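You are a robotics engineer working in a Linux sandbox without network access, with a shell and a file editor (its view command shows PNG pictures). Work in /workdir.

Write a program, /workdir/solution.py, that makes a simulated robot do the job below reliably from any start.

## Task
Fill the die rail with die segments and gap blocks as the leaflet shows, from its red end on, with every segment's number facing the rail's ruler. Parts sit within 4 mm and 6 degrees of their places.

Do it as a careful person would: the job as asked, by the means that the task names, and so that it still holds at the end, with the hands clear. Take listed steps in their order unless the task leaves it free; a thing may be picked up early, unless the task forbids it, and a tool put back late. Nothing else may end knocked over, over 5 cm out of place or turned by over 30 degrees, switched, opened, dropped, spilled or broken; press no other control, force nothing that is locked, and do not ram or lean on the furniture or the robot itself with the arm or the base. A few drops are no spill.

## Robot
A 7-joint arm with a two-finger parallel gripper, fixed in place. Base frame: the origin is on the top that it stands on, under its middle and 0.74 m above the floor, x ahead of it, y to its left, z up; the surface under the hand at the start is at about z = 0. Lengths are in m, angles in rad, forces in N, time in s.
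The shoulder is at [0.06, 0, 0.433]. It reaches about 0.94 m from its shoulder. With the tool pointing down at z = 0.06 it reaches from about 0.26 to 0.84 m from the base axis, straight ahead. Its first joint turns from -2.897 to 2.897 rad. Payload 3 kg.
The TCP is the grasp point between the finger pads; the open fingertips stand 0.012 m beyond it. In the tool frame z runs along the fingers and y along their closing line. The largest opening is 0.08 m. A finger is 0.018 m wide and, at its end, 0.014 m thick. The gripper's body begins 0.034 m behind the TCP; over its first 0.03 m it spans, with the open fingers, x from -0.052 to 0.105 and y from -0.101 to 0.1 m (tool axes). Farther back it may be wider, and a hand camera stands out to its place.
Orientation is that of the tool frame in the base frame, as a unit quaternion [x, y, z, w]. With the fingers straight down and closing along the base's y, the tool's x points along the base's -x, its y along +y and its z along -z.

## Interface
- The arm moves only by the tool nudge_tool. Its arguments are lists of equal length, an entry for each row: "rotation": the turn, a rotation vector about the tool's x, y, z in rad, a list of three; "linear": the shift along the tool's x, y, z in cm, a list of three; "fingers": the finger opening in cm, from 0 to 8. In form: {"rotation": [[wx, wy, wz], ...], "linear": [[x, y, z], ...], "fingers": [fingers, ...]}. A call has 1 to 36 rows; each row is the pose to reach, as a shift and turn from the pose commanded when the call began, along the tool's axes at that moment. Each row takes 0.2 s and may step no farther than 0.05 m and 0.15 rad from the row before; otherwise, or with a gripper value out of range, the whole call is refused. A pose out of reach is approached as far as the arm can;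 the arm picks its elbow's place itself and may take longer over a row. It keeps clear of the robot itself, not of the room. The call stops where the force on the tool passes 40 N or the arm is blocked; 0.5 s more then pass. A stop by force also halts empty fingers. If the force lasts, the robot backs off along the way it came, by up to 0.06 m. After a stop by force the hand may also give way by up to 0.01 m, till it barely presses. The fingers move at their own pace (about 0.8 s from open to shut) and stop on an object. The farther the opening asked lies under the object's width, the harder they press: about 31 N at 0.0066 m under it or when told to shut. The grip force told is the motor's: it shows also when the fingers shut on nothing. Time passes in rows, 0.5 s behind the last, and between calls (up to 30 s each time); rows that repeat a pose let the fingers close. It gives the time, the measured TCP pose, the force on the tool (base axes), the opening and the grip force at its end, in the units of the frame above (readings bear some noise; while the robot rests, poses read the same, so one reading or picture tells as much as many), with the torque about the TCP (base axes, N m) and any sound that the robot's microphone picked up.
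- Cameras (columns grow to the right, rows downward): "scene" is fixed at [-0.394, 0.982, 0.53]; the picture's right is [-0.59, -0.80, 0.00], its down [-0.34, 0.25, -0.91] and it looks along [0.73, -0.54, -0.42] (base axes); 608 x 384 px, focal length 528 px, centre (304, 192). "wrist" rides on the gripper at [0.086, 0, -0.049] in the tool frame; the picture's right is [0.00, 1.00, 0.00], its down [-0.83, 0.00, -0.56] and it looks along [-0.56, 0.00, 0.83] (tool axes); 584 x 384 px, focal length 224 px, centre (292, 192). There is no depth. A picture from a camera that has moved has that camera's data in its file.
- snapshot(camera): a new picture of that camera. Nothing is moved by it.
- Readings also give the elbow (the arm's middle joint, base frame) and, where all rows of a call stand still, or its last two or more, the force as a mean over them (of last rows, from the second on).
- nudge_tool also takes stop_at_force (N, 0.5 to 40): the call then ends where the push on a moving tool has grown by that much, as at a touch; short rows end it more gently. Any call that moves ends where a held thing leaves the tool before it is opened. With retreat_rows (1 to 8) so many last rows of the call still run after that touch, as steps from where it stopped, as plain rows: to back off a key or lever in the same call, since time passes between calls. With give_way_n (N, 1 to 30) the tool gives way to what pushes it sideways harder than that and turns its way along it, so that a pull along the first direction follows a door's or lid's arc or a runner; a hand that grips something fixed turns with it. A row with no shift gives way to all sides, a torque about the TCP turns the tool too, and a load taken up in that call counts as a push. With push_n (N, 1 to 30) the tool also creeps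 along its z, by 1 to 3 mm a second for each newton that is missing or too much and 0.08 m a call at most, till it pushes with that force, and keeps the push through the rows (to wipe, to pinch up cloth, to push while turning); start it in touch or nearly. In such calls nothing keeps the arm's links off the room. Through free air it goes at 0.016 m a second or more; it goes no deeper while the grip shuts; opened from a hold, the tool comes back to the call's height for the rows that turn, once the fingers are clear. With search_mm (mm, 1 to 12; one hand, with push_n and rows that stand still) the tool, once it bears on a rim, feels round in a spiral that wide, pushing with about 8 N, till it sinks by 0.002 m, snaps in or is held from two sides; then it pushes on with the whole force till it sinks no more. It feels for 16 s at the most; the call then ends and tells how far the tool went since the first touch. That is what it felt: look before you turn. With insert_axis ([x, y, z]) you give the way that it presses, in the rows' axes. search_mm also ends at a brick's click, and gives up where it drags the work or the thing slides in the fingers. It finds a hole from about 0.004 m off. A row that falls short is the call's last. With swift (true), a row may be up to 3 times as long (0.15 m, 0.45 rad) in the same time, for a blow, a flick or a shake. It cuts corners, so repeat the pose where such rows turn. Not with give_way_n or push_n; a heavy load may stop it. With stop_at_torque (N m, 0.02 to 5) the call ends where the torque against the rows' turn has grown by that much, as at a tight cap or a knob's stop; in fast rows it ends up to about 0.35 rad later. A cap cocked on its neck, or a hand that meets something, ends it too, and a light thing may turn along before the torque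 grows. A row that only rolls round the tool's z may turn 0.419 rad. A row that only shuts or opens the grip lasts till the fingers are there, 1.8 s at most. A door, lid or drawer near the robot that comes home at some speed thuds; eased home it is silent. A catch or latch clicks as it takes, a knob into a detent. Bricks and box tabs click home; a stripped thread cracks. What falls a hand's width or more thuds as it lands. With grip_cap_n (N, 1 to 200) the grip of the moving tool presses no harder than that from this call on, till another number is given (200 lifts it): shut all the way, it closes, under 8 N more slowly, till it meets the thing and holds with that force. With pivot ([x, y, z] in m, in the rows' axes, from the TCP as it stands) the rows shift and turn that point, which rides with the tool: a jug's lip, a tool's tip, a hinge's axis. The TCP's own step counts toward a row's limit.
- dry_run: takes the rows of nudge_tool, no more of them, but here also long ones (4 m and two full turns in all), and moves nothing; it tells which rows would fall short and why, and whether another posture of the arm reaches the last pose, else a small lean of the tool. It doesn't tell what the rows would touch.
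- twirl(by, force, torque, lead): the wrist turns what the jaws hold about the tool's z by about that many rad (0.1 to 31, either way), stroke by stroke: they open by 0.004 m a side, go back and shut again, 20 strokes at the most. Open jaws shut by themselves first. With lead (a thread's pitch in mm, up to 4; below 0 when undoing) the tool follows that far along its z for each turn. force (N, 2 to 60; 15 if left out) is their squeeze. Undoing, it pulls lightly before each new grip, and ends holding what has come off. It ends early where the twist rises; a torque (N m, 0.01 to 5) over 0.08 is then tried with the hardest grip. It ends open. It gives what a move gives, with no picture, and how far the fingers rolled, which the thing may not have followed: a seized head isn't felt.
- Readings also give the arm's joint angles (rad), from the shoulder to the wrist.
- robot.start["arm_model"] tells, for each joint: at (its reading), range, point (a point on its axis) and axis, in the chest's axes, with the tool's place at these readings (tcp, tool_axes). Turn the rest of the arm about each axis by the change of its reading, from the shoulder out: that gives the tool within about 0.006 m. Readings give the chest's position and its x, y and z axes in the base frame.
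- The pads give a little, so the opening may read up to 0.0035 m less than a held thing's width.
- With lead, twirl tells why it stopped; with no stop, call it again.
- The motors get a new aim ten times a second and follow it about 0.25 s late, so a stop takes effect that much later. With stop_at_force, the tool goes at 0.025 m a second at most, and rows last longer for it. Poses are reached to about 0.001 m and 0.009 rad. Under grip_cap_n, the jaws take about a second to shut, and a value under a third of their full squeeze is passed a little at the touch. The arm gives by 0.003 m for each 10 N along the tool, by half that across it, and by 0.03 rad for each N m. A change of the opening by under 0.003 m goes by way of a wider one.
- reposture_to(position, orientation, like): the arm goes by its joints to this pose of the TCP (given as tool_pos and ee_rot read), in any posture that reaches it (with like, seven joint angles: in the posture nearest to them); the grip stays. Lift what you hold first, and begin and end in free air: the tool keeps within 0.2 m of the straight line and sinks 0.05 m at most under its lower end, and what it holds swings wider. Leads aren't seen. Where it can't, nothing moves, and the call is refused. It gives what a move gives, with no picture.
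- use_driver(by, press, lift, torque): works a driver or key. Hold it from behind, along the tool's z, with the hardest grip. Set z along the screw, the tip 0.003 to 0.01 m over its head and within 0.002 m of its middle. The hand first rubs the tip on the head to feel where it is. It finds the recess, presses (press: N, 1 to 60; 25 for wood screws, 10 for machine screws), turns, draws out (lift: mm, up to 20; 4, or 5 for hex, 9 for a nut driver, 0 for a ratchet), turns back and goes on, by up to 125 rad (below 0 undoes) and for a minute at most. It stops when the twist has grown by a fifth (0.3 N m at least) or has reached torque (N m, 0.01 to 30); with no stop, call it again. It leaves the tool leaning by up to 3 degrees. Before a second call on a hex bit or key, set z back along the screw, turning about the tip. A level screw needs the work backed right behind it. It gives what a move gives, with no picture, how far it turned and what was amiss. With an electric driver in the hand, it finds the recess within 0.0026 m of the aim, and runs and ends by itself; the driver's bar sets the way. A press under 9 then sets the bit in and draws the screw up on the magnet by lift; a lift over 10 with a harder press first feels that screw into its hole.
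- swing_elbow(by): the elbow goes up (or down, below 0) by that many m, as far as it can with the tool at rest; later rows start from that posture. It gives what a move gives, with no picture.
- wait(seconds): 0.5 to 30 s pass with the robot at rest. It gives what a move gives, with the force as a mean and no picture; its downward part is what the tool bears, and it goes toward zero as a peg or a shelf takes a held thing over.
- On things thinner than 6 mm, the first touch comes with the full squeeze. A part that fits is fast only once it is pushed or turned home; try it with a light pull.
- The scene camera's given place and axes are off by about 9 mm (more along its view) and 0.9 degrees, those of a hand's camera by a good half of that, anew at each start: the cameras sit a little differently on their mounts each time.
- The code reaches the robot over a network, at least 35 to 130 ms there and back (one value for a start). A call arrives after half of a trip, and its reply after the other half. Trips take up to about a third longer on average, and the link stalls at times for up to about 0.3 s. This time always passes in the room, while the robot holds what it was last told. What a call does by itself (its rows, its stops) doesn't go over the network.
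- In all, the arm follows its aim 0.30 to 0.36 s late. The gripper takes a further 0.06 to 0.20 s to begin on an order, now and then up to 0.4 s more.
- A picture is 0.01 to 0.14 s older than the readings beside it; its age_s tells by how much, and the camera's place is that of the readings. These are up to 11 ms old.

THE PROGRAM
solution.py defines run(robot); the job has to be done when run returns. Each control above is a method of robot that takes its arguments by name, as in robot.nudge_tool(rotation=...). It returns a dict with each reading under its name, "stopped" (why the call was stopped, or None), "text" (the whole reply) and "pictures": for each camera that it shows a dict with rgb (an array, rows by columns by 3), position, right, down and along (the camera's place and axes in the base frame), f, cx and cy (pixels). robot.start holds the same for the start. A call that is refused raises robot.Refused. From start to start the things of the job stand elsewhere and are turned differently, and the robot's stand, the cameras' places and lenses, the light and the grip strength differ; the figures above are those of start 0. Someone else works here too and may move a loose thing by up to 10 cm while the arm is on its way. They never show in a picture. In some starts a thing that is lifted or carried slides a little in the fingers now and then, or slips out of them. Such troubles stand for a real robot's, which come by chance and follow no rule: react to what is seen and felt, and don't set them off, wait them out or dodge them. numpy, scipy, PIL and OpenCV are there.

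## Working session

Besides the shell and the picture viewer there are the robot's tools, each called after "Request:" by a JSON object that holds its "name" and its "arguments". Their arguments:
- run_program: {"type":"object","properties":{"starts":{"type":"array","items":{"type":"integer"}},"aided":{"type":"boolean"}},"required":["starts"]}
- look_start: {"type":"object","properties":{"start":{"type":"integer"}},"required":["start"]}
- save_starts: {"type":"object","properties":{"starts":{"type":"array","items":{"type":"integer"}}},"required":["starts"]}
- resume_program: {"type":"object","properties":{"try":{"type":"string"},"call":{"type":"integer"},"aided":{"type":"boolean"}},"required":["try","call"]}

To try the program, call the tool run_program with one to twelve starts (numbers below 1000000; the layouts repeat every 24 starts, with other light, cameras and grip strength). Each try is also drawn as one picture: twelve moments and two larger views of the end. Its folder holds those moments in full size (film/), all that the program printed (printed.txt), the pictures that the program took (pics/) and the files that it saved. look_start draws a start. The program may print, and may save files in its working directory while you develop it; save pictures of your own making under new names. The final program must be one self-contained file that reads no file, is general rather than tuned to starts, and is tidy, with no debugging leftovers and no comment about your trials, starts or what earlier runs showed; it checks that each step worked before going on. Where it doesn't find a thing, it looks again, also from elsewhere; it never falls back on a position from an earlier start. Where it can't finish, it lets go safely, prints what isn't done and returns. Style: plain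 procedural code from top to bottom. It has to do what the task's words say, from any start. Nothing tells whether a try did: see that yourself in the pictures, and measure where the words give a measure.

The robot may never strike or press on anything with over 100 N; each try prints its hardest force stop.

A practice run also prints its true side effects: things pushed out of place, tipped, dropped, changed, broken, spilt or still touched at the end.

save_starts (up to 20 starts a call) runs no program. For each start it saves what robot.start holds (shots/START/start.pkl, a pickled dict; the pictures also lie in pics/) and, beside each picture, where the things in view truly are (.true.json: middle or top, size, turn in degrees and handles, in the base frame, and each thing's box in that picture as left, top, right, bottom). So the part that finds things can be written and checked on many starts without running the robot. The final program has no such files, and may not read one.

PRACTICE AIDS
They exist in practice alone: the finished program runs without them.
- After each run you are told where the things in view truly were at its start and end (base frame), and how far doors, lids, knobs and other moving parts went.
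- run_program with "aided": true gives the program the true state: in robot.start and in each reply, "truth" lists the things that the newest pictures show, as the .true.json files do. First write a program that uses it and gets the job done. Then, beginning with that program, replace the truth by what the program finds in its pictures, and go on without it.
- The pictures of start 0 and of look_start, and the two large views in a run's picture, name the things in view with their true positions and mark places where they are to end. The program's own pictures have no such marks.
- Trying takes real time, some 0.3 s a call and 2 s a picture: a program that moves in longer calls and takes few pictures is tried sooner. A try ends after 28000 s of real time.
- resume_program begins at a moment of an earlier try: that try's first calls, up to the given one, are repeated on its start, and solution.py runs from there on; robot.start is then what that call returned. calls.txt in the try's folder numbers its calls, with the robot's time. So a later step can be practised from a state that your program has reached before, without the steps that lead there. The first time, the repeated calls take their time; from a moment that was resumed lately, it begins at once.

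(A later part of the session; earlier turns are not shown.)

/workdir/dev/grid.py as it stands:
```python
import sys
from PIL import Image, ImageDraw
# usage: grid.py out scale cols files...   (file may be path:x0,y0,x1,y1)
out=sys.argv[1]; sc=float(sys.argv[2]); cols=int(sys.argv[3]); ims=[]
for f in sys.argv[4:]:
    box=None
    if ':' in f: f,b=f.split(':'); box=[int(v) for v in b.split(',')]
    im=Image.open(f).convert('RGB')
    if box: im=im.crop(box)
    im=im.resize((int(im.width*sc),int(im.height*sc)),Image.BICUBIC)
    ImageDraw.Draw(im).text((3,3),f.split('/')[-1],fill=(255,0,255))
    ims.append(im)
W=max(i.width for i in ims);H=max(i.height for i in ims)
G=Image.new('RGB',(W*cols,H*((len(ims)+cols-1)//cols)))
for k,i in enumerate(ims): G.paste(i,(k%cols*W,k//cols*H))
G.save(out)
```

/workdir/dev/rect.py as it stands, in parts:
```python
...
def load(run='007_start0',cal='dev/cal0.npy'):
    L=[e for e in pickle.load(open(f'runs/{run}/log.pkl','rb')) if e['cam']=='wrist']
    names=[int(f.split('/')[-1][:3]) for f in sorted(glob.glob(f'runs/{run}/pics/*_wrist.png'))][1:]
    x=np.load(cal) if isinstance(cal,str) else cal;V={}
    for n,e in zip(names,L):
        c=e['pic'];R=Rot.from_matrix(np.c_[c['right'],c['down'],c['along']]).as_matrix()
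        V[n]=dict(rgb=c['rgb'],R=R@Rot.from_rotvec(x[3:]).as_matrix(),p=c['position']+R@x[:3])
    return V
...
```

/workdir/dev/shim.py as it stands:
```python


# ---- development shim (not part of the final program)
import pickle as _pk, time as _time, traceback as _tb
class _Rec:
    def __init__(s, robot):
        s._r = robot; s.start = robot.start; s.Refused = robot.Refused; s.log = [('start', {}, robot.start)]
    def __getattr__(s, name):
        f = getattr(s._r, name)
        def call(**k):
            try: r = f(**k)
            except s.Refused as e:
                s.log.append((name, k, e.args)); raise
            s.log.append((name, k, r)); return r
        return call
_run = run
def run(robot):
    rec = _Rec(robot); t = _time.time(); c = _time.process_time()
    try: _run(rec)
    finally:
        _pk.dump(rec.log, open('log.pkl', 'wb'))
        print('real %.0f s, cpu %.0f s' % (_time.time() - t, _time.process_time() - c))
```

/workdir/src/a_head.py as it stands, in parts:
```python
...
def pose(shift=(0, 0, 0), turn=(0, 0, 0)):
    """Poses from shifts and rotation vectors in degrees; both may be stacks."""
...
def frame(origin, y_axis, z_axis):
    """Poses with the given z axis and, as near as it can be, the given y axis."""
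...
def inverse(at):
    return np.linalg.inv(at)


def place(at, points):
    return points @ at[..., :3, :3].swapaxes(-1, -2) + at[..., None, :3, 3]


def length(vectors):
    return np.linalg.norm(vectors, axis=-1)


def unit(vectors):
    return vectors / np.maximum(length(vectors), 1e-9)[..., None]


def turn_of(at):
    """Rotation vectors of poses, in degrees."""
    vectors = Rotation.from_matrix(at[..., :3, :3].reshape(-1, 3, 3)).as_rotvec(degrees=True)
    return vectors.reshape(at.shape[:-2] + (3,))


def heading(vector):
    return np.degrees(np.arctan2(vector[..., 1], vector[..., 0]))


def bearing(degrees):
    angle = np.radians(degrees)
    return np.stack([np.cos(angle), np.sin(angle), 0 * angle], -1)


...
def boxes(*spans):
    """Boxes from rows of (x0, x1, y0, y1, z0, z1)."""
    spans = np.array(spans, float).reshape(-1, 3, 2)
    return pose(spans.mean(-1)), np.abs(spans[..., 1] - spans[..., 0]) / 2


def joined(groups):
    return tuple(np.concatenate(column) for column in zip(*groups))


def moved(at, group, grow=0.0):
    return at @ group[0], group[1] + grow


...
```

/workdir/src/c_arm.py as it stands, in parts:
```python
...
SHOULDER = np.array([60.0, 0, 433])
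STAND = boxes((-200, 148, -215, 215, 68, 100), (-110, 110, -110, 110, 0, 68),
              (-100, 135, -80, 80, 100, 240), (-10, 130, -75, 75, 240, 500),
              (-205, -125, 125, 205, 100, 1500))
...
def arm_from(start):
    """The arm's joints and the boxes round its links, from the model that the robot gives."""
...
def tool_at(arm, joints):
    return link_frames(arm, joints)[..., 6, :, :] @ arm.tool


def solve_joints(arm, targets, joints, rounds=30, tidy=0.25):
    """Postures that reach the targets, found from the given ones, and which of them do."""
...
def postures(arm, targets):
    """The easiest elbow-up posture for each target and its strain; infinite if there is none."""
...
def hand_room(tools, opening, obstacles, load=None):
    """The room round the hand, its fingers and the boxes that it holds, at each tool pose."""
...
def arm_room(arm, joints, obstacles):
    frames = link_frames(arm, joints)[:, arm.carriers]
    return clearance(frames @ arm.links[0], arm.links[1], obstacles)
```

View /workdir/start0/pics/000_scene.png

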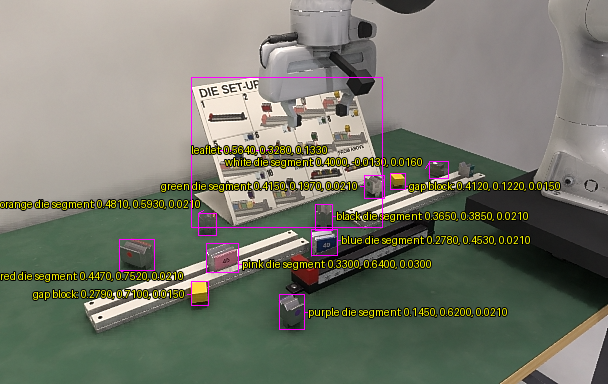

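View /workdir/start0/pics/000_wrist.png

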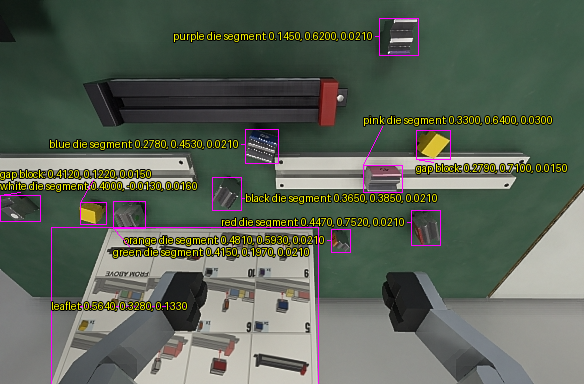

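```bash
cd /workdir; cat shots/0/pics/000_wrist.true.json | head -c 2500; echo; cat shots/0/pics/000_wrist.json; ls runs/007_start0/pics | head -80; python -c "
import pickle
s=pickle.load(open('shots/0/start.pkl','rb'))
print(s.keys()); print(s['arm_model']); print(s['text'])
"
```

```text
{"time_s": 0.0, "things": [{"name": "red die segment", "centre": [0.447, 0.752, 0.021], "size": [0.05, 0.032, 0.042], "yaw": 26.0, "tilt": 0, "foot_top_z": [0.0, 0.042], "box": [411, 210, 440, 245]}, {"name": "white die segment", "centre": [0.4, -0.013, 0.016], "size": [0.02, 0.032, 0.042], "yaw": 103.0, "tilt": 90, "foot_top_z": [0.0, 0.032], "box": [0, 195, 40, 221]}, {"name": "gap block", "centre": [0.279, 0.71, 0.015], "size": [0.025, 0.032, 0.03], "yaw": 66.0, "tilt": 0, "foot_top_z": [0.0, 0.03], "box": [416, 130, 450, 159]}, {"name": "blue die segment", "centre": [0.278, 0.453, 0.021], "size": [0.04, 0.032, 0.042], "yaw": -109.0, "tilt": 0, "foot_top_z": [0.0, 0.042], "box": [245, 129, 278, 163]}, {"name": "orange die segment", "centre": [0.481, 0.593, 0.021], "size": [0.015, 0.032, 0.042], "yaw": -30.0, "tilt": 0, "foot_top_z": [0.0, 0.042], "box": [331, 229, 350, 252]}, {"name": "green die segment", "centre": [0.415, 0.197, 0.021], "size": [0.03, 0.032, 0.042], "yaw": -4.0, "tilt": 0, "foot_top_z": [0.0, 0.042], "box": [113, 201, 145, 228]}, {"name": "gap block", "centre": [0.412, 0.122, 0.015], "size": [0.025, 0.032, 0.03], "yaw": -115.0, "tilt": 0, "foot_top_z": [0.0, 0.03], "box": [80, 202, 106, 224]}, {"name": "purple die segment", "centre": [0.145, 0.62, 0.021], "size": [0.025, 0.032, 0.042], "yaw": 91.0, "tilt": 0, "foot_top_z": [0.0, 0.042], "box": [379, 18, 418, 55]}, {"name": "black die segment", "centre": [0.365, 0.385, 0.021], "size": [0.035, 0.032, 0.042], "yaw":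 144.0, "tilt": 0, "foot_top_z": [0.0, 0.042], "box": [212, 177, 241, 210]}, {"name": "pink die segment", "centre": [0.33, 0.64, 0.03], "size": [0.045, 0.032, 0.042], "yaw": -90.0, "tilt": 0, "foot_top_z": [0.009, 0.051], "box": [363, 165, 402, 192]}, {"name": "leaflet", "centre": [0.564, 0.328, 0.133], "size": [0.42, 0.193, 0.265], "yaw": -90.0, "tilt": 0, "foot_top_z": [0.0, 0.265], "box": [51, 227, 318, 384]}]}
{"position": [0.149, 0.5005, 0.3433], "right": [0.0005, 1.0, -0.0019], "down": [0.8274, 0.0007, 0.5615], "along": [0.5615, -0.0018, -0.8274], "f": 224.0, "cx": 292.0, "cy": 192.0, "age_s": 0.039}000_scene.json
000_scene.png
000_wrist.json
000_wrist.png
003_wrist.json
003_wrist.png
006_wrist.json
006_wrist.png
008_wrist.json
008_wrist.png
011_wrist.json
011_wrist.png
013_wrist.json
013_wrist.png
015_wrist.json
015_wrist.png
018_wrist.json
018_wrist.png
020_wrist.json
020_wrist.png
022_wrist.json
022_wrist.png
025_wrist.json
025_wrist.png
027_wrist.json
027_wrist.png
029_wrist.json
029_wrist.png
032_wrist.json
032_wrist.png
034_wrist.json
034_wrist.png
036_wrist.json
036_wrist.png
039_wrist.json
039_wrist.png
041_wrist.json
041_wrist.png
044_wrist.json
044_wrist.png
046_wrist.json
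046_wrist.png
048_wrist.json
048_wrist.png
051_wrist.json
051_wrist.png
053_wrist.json
053_wrist.png
056_wrist.json
056_wrist.png
058_wrist.json
058_wrist.png
061_wrist.json
061_wrist.png
063_wrist.json
063_wrist.png
065_wrist.json
065_wrist.png
068_wrist.json
068_wrist.png
071_wrist.json
071_wrist.png
073_wrist.json
073_wrist.png
075_wrist.json
075_wrist.png
077_wrist.json
077_wrist.png
dict_keys(['stopped', 'text', 'time_s', 'tool_pos', 'ee_rot', 'contact_force', 'wrist_torque', 'finger_gap', 'finger_force', 'joint angles', 'elbow', 'chest position', 'chest axes', 'pictures', 'arm_model'])
{'at': [1.19991, 0.1405, 0.03526, 2.27661, -0.0075, 0.72449, 1.24075], 'range': [[-2.86234, 2.86234], [-1.72788, 1.72788], [-2.86234, 2.86234], [0.10472, 3.03687], [-2.86234, 2.86234], [-0.57596, 3.12414], [-3.64774, 2.07694]], 'point': [[0.06, 0.0, 0.0], [0.06, 0.0, 0.0], [0.076, 0.0413, 0.3129], [0.1029, 0.1184, 0.3014], [0.2061, 0.4174, 0.0685], [0.2061, 0.4174, 0.0685], [0.2347, 0.5006, -0.0385]], 'axis': [[0.0, 0.0, 1.0], [-0.932, 0.3624, 0.0], [0.0508, 0.1306, 0.9901], [-0.9441, 0.3297, 0.0049], [0.215, 0.6269, -0.7488], [-0.9459, 0.3245, 0.0], [0.0, 0.0, -1.0]], 'slides': [False, False, False, False, False, False, False], 'tcp': [0.2347, 0.5006, -0.1385], 'tool_axes': [[-1.0, 0.0004, 0.0], [0.0003, 1.0, 0.0], [0.0, 0.0, -1.0]]}
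time_s: 0.0
tool_pos: [0.235, 0.5006, 0.2945]
ee_rot: [0.0, 1.0, 0.0, 0.0]
contact_force: [0.4, -1.1, -0.1]
wrist_torque: [0.0, 0.03, -0.02]
finger_gap: 0.08
finger_force: 0.1
joint angles: [1.201, 0.141, 0.035, 2.276, -0.007, 0.724, 1.241]
elbow: [0.1062, 0.1169, 0.7332]
chest position: [-0.0, 0.0, 0.4332]
chest axes: [[1.0, -0.0004, 0.0], [0.0004, 1.0, 0.0], [0.0, 0.0, 1.0]]
```

```bash
cd /workdir; python dev/grid.py dev/a.png 0.68 4 $(ls runs/007_start0/pics/*_wrist.png | sed -n 2,21p)
```

```text
(no output)
```

View /workdir/dev/a.png

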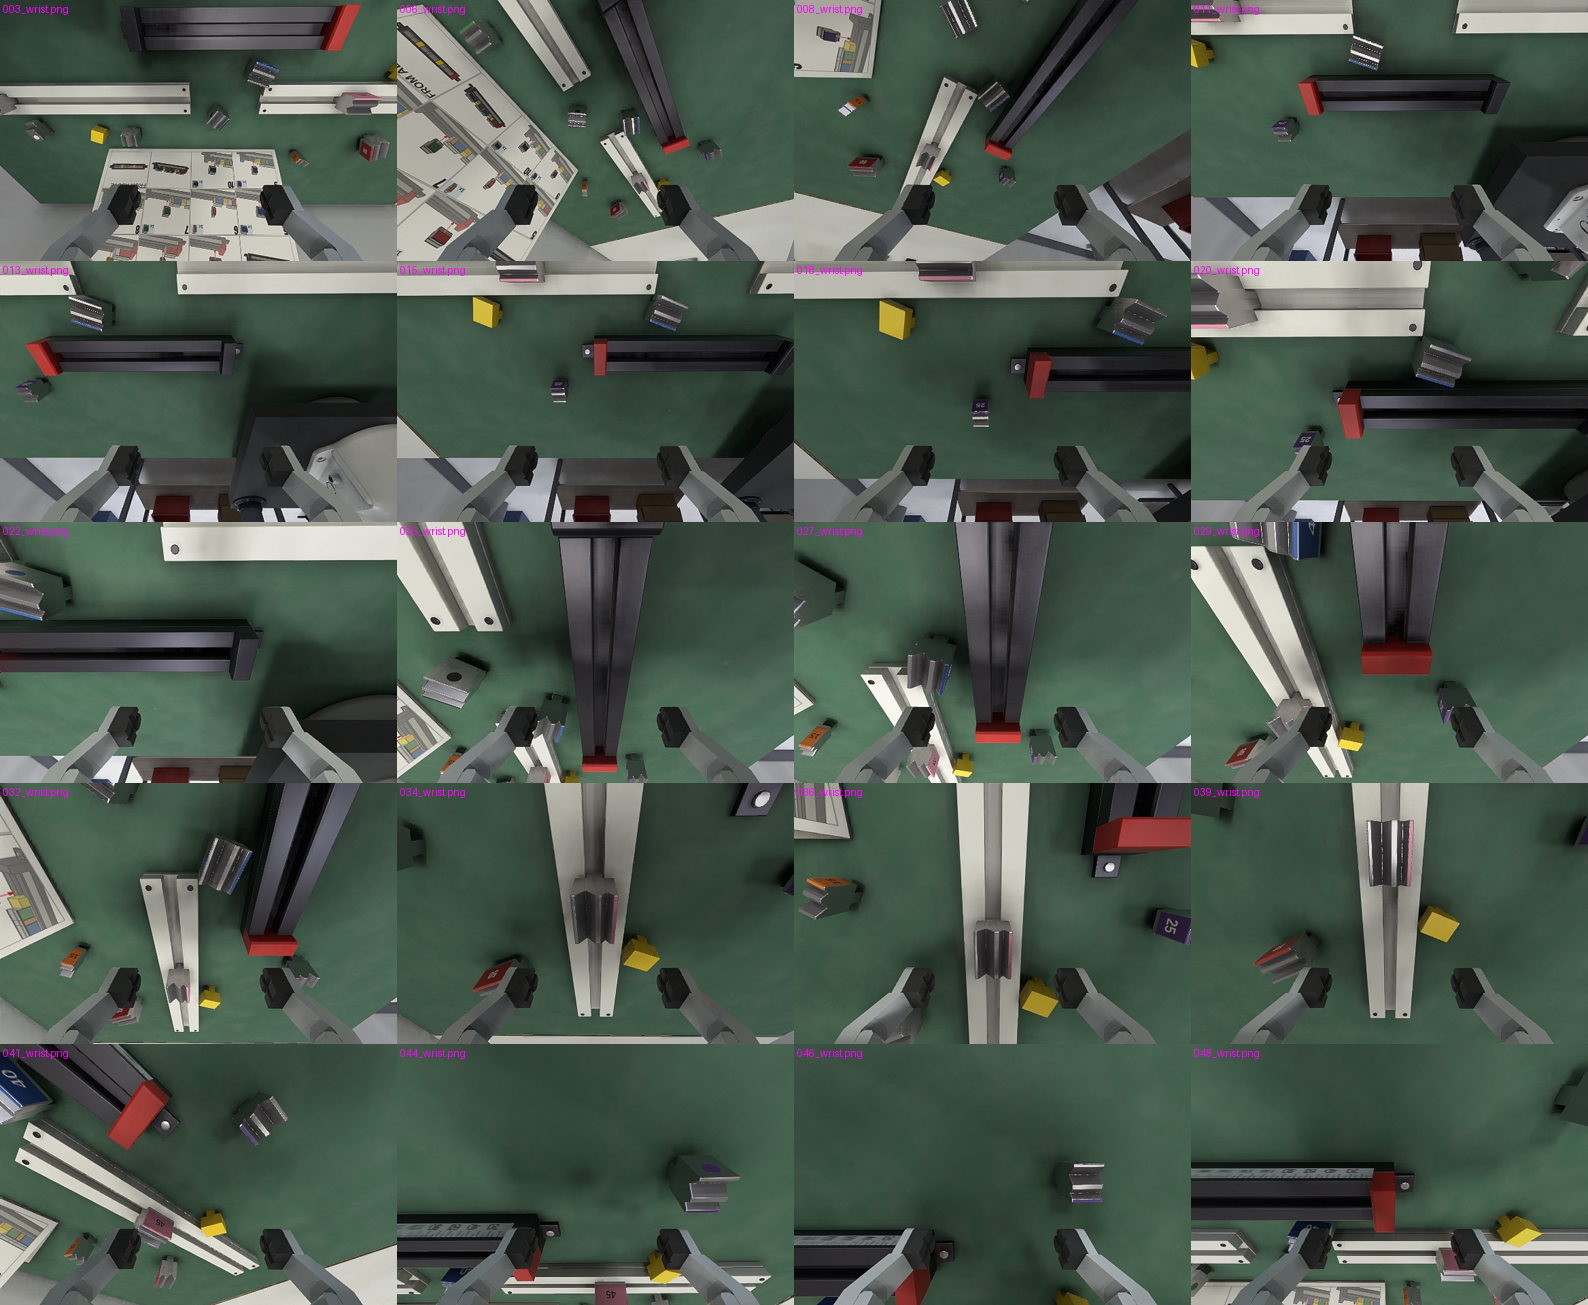

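```bash
cd /workdir; python -c "
import pickle,numpy as np,json
from scipy.spatial.transform import Rotation as R
np.set_printoptions(precision=1,suppress=True)
for s in range(24):
    d=pickle.load(open(f'shots/{s}/start.pkl','rb'))
    p=np.array(d['tool_pos'])*1000;c=d['pictures']['scene'];w=d['pictures']['wrist']
    la=np.array(c['position'])+np.array(c['along'])*(0.1-c['position'][2])/c['along'][2]
    T=R.from_quat(d['ee_rot'])
    th={}
    for cam in('scene','wrist'):
        for t in json.load(open(f'shots/{s}/pics/000_{cam}.true.json'))['things']: th[t['name'],tuple(t['centre'])]=t
    lf=[t for t in th.values() if t['name']=='leaflet'][0]
    az=lambda q:np.degrees(np.arctan2(q[1],q[0]-.06))
    print(s,p,'az %.0f look %.0f leaf %.0f r %.0f'%(az(p/1000),az(la),az(lf['centre']),1000*np.hypot(lf['centre'][0]-.06,lf['centre'][1])),d['ee_rot'],T.inv().apply(np.array(w['position'])*1000-p),T.inv().apply(w['along'])*100,w['f'],w['rgb'].shape,'lying',sum(t['tilt']>5 for t in th.values()),len(th))
"; python -c "
import pickle
s=pickle.load(open('/workdir/shots/0/start.pkl','rb'));print({k:v for k,v in s['pictures']['wrist'].items() if k!='rgb'})"
```

```text
0 [235.  500.6 294.5] az 71 look 55 leaf 33 r 601 [0.0, 1.0, 0.0, 0.0] [ 86.   -0.1 -48.8] [-56.1  -0.2  82.7] 224.0 (384, 584, 3) lying 1 11
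1 [ 247.  -358.   296.8] az -62 look -33 leaf -51 r 568 [0.0, 1.0, 0.0, 0.0] [ 86.1   0.1 -48.5] [-56.3  -0.1  82.7] 224.0 (384, 584, 3) lying 2 11
{'position': array([0.149 , 0.5005, 0.3433]), 'right': array([ 5.0e-04,  1.0e+00, -1.9e-03]), 'down': array([8.274e-01, 7.000e-04, 5.615e-01]), 'along': array([ 0.5615, -0.0018, -0.8274]), 'f': 224.0, 'cx': 292.0, 'cy': 192.0, 'age_s': 0.039}Traceback (most recent call last):
  File "<string>", line 13, in <module>
    lf=[t for t in th.values() if t['name']=='leaflet'][0]
       ~~~~~~~~~~~~~~~~~~~~~~~~~~~~~~~~~~~~~~~~~~~~~~~~^^^
IndexError: list index out of range
```

```bash
cd /workdir; python -c "
import pickle,numpy as np,json
from scipy.spatial.transform import Rotation as R
np.set_printoptions(precision=1,suppress=True)
for s in range(24):
    d=pickle.load(open(f'shots/{s}/start.pkl','rb'))
    p=np.array(d['tool_pos'])*1000;c=d['pictures']['scene'];w=d['pictures']['wrist']
    la=np.array(c['position'])+np.array(c['along'])*(0.1-c['position'][2])/c['along'][2]
    T=R.from_quat(d['ee_rot'])
    th={}
    for cam in('scene','wrist'):
        for t in json.load(open(f'shots/{s}/pics/000_{cam}.true.json'))['things']: th[t['name'],tuple(t['centre'])]=t
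    lf=([t for t in th.values() if t['name']=='leaflet']+[dict(centre=[0,0])])[0]
    az=lambda q:np.degrees(np.arctan2(q[1],q[0]-.06))
    print(s,p,'az %.0f look %.0f leaf %.0f r %.0f'%(az(p/1000),az(la),az(lf['centre']),1000*np.hypot(lf['centre'][0]-.06,lf['centre'][1])),d['ee_rot'],T.inv().apply(np.array(w['position'])*1000-p),T.inv().apply(w['along'])*100,w['f'],'lying',sum(t['tilt']>5 for t in th.values()),len(th))
"
```

```text
0 [235.  500.6 294.5] az 71 look 55 leaf 33 r 601 [0.0, 1.0, 0.0, 0.0] [ 86.   -0.1 -48.8] [-56.1  -0.2  82.7] 224.0 lying 1 11
1 [ 247.  -358.   296.8] az -62 look -33 leaf -51 r 568 [0.0, 1.0, 0.0, 0.0] [ 86.1   0.1 -48.5] [-56.3  -0.1  82.7] 224.0 lying 2 11
2 [460.  154.3 281. ] az 21 look -51 leaf 180 r 60 [-0.001, 1.0, 0.0, 0.0] [ 86.   -0.1 -48.7] [-56.2  -0.2  82.7] 224.0 lying 0 9
3 [484.3 -25.9 258. ] az -3 look -19 leaf -20 r 581 [0.0, 1.0, 0.0, 0.0] [ 85.7  -0.3 -48.9] [-56.2   0.1  82.7] 224.0 lying 0 11
4 [390.9 287.4 272.6] az 41 look 35 leaf 25 r 547 [0.0, 1.0, 0.0, 0.0] [ 86.1   0.1 -48.8] [-56.2  -0.1  82.7] 224.0 lying 2 11
5 [482.8 -47.8 315.4] az -6 look -3 leaf -7 r 668 [0.0, 1.0, 0.0, 0.0] [ 86.2   0.  -48.1] [-56.2  -0.1  82.7] 224.0 lying 1 11
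6 [227.1 423.3 299.4] az 68 look 58 leaf 41 r 532 [0.0, 1.0, 0.0, 0.0] [ 86.2   0.  -48.5] [-56.2  -0.2  82.7] 224.0 lying 0 11
7 [451.1 331.6 328.1] az 40 look 59 leaf 43 r 532 [0.0, 1.0, 0.0, 0.0] [ 86.1  -0.1 -48.4] [-56.3  -0.   82.6] 224.0 lying 0 9
8 [ 443.1 -197.5  361.8] az -27 look -22 leaf 180 r 60 [0.0, 1.0, 0.0, 0.0] [ 86.2  -0.2 -48.7] [-56.3   0.1  82.7] 224.0 lying 1 10
9 [ 73.7 487.6 273.1] az 88 look 71 leaf 180 r 60 [0.0, 1.0, 0.0, 0.0] [ 85.7  -0.1 -48.8] [-56.3  -0.   82.6] 224.0 lying 2 10
10 [364.5 374.4 322.8] az 51 look 53 leaf 24 r 577 [0.001, 1.0, 0.0, 0.0] [ 85.8  -0.3 -48.7] [-56.2   0.1  82.7] 224.0 lying 1 11
11 [534.7  85.2 262.1] az 10 look 10 leaf 32 r 609 [0.0, 1.0, 0.0, 0.0] [ 85.3   0.4 -47.1] [-56.3   0.1  82.7] 224.0 lying 1 11
12 [347.2 386.4 327. ] az 53 look 53 leaf 31 r 593 [0.0, 1.0, 0.0, 0.0] [ 85.7   0.  -48.6] [-56.3  -0.   82.6] 224.0 lying 1 11
13 [482.  284.9 314.3] az 34 look 62 leaf 44 r 722 [0.0, 1.0, 0.0, 0.0] [ 86.2   0.1 -48.6] [-56.2  -0.1  82.7] 224.0 lying 1 11
14 [432.   84.5 346.9] az 13 look -34 leaf 180 r 60 [0.0, 1.0, 0.0, 0.0] [ 86.2  -0.3 -48.4] [-56.1  -0.   82.8] 224.0 lying 1 9
15 [552.1  93.1 263.6] az 11 look 24 leaf 180 r 60 [0.0, 1.0, 0.0, 0.0] [ 85.9   0.2 -48.3] [-56.4  -0.1  82.6] 224.0 lying 2 10
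16 [557.   42.4 288. ] az 5 look 3 leaf -21 r 575 [0.0, 1.0, 0.0, 0.0] [ 86.   -0.3 -48.7] [-56.2   0.   82.7] 224.0 lying 0 11
17 [355.  432.1 347.9] az 56 look 61 leaf 40 r 671 [0.0, 1.0, 0.0, 0.0] [ 84.7   0.3 -46.7] [-56.2   0.   82.7] 224.0 lying 2 11
18 [ 367.  -317.5  328.9] az -46 look -71 leaf -57 r 620 [0.0, 1.0, 0.0, 0.0] [ 86.2   0.  -48.7] [-56.   -0.1  82.8] 224.0 lying 0 11
19 [-43.7 372.6 316.7] az 106 look 69 leaf 180 r 60 [0.0, 1.0, 0.0, 0.0] [ 86.   -0.1 -48.6] [-56.3   0.1  82.6] 224.0 lying 1 9
20 [ 14.4 449.6 313.6] az 96 look 53 leaf 180 r 60 [0.001, 1.0, 0.0, 0.0] [ 86.3  -0.2 -48.5] [-56.3   0.   82.7] 224.0 lying 0 10
21 [427.   19.6 327.8] az 3 look -43 leaf 180 r 60 [0.0, 1.0, 0.0, 0.0] [ 85.7   0.1 -49.1] [-56.2   0.   82.7] 224.0 lying 2 9
22 [479.  -76.6 296.2] az -10 look 23 leaf -3 r 664 [0.0, 1.0, 0.0, 0.0] [ 86.1   0.  -48.4] [-56.2   0.1  82.7] 224.0 lying 2 11
23 [221.6 431.1 270.7] az 69 look -16 leaf 180 r 60 [0.0, 1.0, 0.0, 0.0] [ 85.8  -0.2 -48.6] [-56.3   0.1  82.7] 224.0 lying 0 9
```

```bash
cd /workdir; cat > src/d_move.py <<'EOF'


# ---------------------------------------------------------------- moving

def note(world, reply):
    """Take over the readings of a reply; true if its call ran to the end."""
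    world.tool = pose(np.array(reply["tool_pos"]) * 1000,
                      Rotation.from_quat(reply["ee_rot"]).as_rotvec(degrees=True))
    world.joints = np.array(reply["joint angles"])
    world.gap = reply["finger_gap"] * 1000
    world.force = np.array(reply.get("mean force", reply["contact_force"]))
    return not reply["stopped"]


def raised(at, height):
    return pose(np.multiply.outer(height, Z)) @ at


def glide(world, target, step=20.0, **options):
    """Move the tool straight to a pose nearby; true if nothing stopped it."""
    way = inverse(world.tool) @ target
    shift, turn = way[:3, 3], np.radians(turn_of(way))
    rows = min(int(max(length(shift) / step, length(turn) / 0.1)) + 1, 35)
    shares = np.minimum(np.arange(1, rows + 2) / rows, 1)[:, None]
    return note(world, world.robot.nudge_tool(
        rotation=(shares * turn).tolist(), linear=(shares * shift / 10).tolist(),
        fingers=[world.opening / 10] * len(shares), **options))


def set_fingers(world, opening):
    world.opening = float(opening)
    note(world, world.robot.nudge_tool(rotation=[[0, 0, 0]] * 3, linear=[[0, 0, 0]] * 3,
                                       fingers=[world.opening / 10] * 3))


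def load_of(world):
    """The boxes of the part in the hand, in the tool frame."""
    return None if world.held is None else moved(world.hold, world.held.shape.solid)


def room_at(world, joints, obstacles):
    """The room round the whole arm and its load, in each of the postures."""
    opening = world.opening if world.held is None else world.gap
    return np.minimum(hand_room(tool_at(world.arm, joints), opening, obstacles, load_of(world)),
                      arm_room(world.arm, joints, obstacles))


def way_between(first, last, step):
    return np.linspace(first, last, int(np.abs(last - first).max() / step) + 2)


def stopovers(world, joints):
    """Postures above the given one and drawn in from it, to go round obstacles by."""
    tool = tool_at(world.arm, joints)
    outward = unit((tool[:3, 3] - SHOULDER) * (1, 1, 0))
    spots = SHOULDER * (1, 1, 0) + np.outer((380, 460, 440), outward) + np.outer((200, 170, 380), Z)
    targets = np.concatenate([raised(tool, np.array([40, 90, 170, 260])),
                              frame(spots, tool[:3, 1], -Z)])
    found, good = solve_joints(world.arm, targets, np.tile(joints, (len(targets), 1)))
    return found[good]


def route(world, goal):
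    """The shortest clear way to a posture, as a list of postures; None if there is none."""
    obstacles = obstacles_of(world)
    nodes = np.concatenate([[world.joints, goal], stopovers(world, world.joints), stopovers(world, goal)])
    needed = np.minimum(room_at(world, nodes, obstacles) - 1.5, 10)
    needed[2:] = 10
    costs = np.abs(nodes[:, None] - nodes) @ (1, 1.5, 0.6, 1.2, 0.3, 0.4, 0.2) + 0.1
    checked = set()
    while True:
        before = dijkstra(costs, indices=1, return_predecessors=True)[1]
        if before[0] < 0:
            return None
        way = [0]
        while way[-1] != 1:
            way.append(before[way[-1]])
        legs = [leg for leg in zip(way, way[1:]) if leg not in checked]
        if not legs:
            return nodes[way[1:]]
        for a, b in legs:
            checked.add((a, b))
            if room_at(world, way_between(nodes[a], nodes[b], 0.02), obstacles).min() < min(needed[[a, b]]):
                costs[a, b] = costs[b, a] = np.inf


def travel(world, goal):
    """Go to a posture by a clear way, in short hops; true if it was reached."""
    way = route(world, goal)
    if way is None:
        return False
    for stop in way:
        hops = int((np.abs(stop - world.joints) / (0.8, 0.5, 0.8, 0.6, 1.2, 0.9, 3)).max()) + 1
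        for joints in np.linspace(world.joints, stop, hops + 1)[1:]:
            target = tool_at(world.arm, joints)
            try:
                reply = world.robot.reposture_to(
                    position=(target[:3, 3] / 1000).tolist(), like=joints.tolist(),
                    orientation=Rotation.from_matrix(target[:3, :3]).as_quat().tolist())
            except world.robot.Refused:
                return False
            if not note(world, reply) or length(world.tool[:3, 3] - target[:3, 3]) > 8:
                return False
    return True
EOF
sed -i 's/^from scipy.spatial.transform import Rotation/from scipy.sparse.csgraph import dijkstra\nfrom scipy.spatial.transform import Rotation/' src/a_head.py
cat > dev/wide.py <<'EOF'

def obstacles_of(world):
    return joined([STAND, boxes((-2000,2000,-2000,2000,-200,275))])
def run(robot):
    w=SimpleNamespace(robot=robot,arm=arm_from(robot.start),held=None,opening=80.)
    note(w,robot.start)
    print(glide(w,raised(w.tool,370-w.tool[2,3]),30))
    c=robot.start['pictures']['scene'];la=1000*(c['position']+c['along']*(0.1-c['position'][2])/c['along'][2])
    az=heading(la-SHOULDER)
    offs=[-84,-42,0,42]
    if heading(w.tool[:3,3]-SHOULDER)>az-20: offs=offs[::-1]
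    for o in offs:
        out=bearing(az+o);T=frame(SHOULDER*(1,1,0)+440*out+360*Z,np.cross(Z,out),-Z*np.cos(np.radians(20))-out*np.sin(np.radians(20)))
        q,cost=postures(w.arm,T[None]);ok=travel(w,q[0])
        print(o,cost,ok,q[0].round(2),(w.joints-q[0]).round(3),(w.tool[:3,3]-T[:3,3]).round(1))
        if ok:
            p=robot.snapshot(camera='wrist')['pictures']['wrist']
            print('   cam',place(inverse(w.tool),p['position'][None]*1000).round(2))
EOF
cat src/a_head.py src/c_arm.py src/d_move.py dev/wide.py dev/shim.py > solution.py
```

```text
(no output)
```

Request:
{"name": "run_program", "arguments": {"starts": [24,41], "aided": true}}

```text
start 24: the program ran to its end; ended at 13 s after 11 calls; force stops 0; side effects: none; picture: runs/011_start24/film.png
truly, at the start (base frame, m): red die segment middle [0.447, 0.752, 0.021], turned 26.0 degrees; white die segment middle [0.4, -0.013, 0.016], turned 103.0 degrees; gap block middle [0.279, 0.71, 0.015], turned 66.0 degrees; blue die segment middle [0.278, 0.453, 0.021], turned -109.0 degrees; orange die segment middle [0.481, 0.593, 0.021], turned -30.0 degrees; green die segment middle [0.415, 0.197, 0.021], turned -4.0 degrees; gap block middle [0.412, 0.122, 0.015], turned -115.0 degrees; purple die segment middle [0.145, 0.62, 0.021], turned 91.0 degrees; black die segment middle [0.365, 0.385, 0.021], turned 144.0 degrees; leaflet middle [0.564, 0.328, 0.133], turned -90.0 degrees; teal die segment middle [0.33, -0.03, 0.03], turned -90.0 degrees
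truly, at the end (base frame, m): red die segment middle [0.447, 0.752, 0.021], turned 26.0 degrees; white die segment middle [0.4, -0.013, 0.016], turned 103.0 degrees; gap block middle [0.279, 0.71, 0.015], turned 66.0 degrees; blue die segment middle [0.278, 0.453, 0.021], turned -109.0 degrees; orange die segment middle [0.481, 0.593, 0.021], turned -30.0 degrees; green die segment middle [0.415, 0.197, 0.021], turned -4.0 degrees; gap block middle [0.412, 0.122, 0.015], turned -115.0 degrees; purple die segment middle [0.145, 0.62, 0.021], turned 91.0 degrees; black die segment middle [0.365, 0.385, 0.021], turned 144.0 degrees
True
-84 [1.3470826e-05] True [-0.61 -0.03  0.    2.25  0.    1.27  0.  ] [ 0.266 -0.004 -0.265  0.003 -0.007 -0.003  0.002] [-0.4  0.2  0.4]
   cam [[ 85.67  -0.16 -48.25]]
-42 [9.21419672e-06] True [ 0.13 -0.03  0.    2.25 -0.    1.27  0.  ] [-0.097 -0.     0.099  0.001 -0.002  0.001  0.005] [-0.5  0.4  0. ]
   cam [[ 85.57   0.27 -48.77]]
0 [3.21148888e-05] True [ 0.86 -0.03 -0.    2.25 -0.    1.27 -0.  ] [-0.01  -0.     0.012  0.001 -0.002 -0.001  0.002] [-0.   0.  -0.1]
   cam [[ 85.68  -0.11 -48.54]]
42 [5.08408166e-05] True [ 1.59 -0.03 -0.    2.25 -0.    1.27 -0.  ] [-0.415 -0.004  0.414  0.001  0.014 -0.003 -0.012] [-0.2  0.2 -0.4]
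   cam [[ 86.11   0.13 -48.74]]
real 15 s, cpu 1 s

start 41: the program ran to its end; ended at 16 s after 11 calls; force stops 0; side effects: none; picture: runs/011_start41/film.png
truly, at the start (base frame, m): red die segment middle [0.28, 0.322, 0.016], turned 176.0 degrees; white die segment middle [0.417, -0.051, 0.021], turned -177.0 degrees; gap block middle [0.201, 0.754, 0.015], turned 78.0 degrees; blue die segment middle [0.388, 0.269, 0.021], turned -131.0 degrees; orange die segment middle [0.411, 0.685, 0.021], turned 27.0 degrees; green die segment middle [0.207, -0.05, 0.021], turned -6.0 degrees; gap block middle [0.264, 0.102, 0.016], turned -55.0 degrees; purple die segment middle [0.289, 0.367, 0.021], turned 93.0 degrees; black die segment middle [0.273, 0.206, 0.021], turned -123.0 degrees
truly, at the end (base frame, m): red die segment middle [0.28, 0.322, 0.016], turned 176.0 degrees; white die segment middle [0.417, -0.051, 0.021], turned -177.0 degrees; gap block middle [0.201, 0.754, 0.015], turned 78.0 degrees; blue die segment middle [0.388, 0.269, 0.021], turned -131.0 degrees; orange die segment middle [0.411, 0.685, 0.021], turned 27.0 degrees; green die segment middle [0.207, -0.05, 0.021], turned -6.0 degrees; gap block middle [0.264, 0.102, 0.016], turned -55.0 degrees; purple die segment middle [0.289, 0.367, 0.021], turned 93.0 degrees; black die segment middle [0.273, 0.206, 0.021], turned -123.0 degrees; teal die segment middle [0.33, -0.08, 0.03], turned -90.0 degrees
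True
42 [9.94308508e-06] True [ 1.83 -0.03  0.    2.25 -0.    1.27 -0.  ] [ 0.292 -0.004 -0.291  0.003 -0.007 -0.     0.007] [ 0.4 -0.2  0.4]
   cam [[ 85.78   0.3  -48.44]]
0 [6.18440269e-06] True [ 1.1  -0.03  0.    2.25  0.    1.27  0.  ] [ 0.117 -0.    -0.117 -0.001 -0.005  0.003 -0.   ] [ 0.8 -0.2  0.2]
   cam [[ 86.15   0.46 -48.65]]
-42 [1.39418913e-05] True [ 0.37 -0.03  0.    2.25  0.    1.27  0.  ] [ 0.046 -0.    -0.045 -0.001 -0.003  0.003  0.002] [-0.5 -0.1  0. ]
   cam [[ 8.611e+01  3.000e-02 -4.904e+01]]
-84 [1.39572567e-05] True [-0.36 -0.03  0.    2.25  0.    1.27  0.  ] [ 0.395 -0.006 -0.393  0.002 -0.012 -0.002  0.009] [-0.1 -0.1 -0.1]
   cam [[ 86.01   0.13 -48.74]]
real 17 s, cpu 1 s
```

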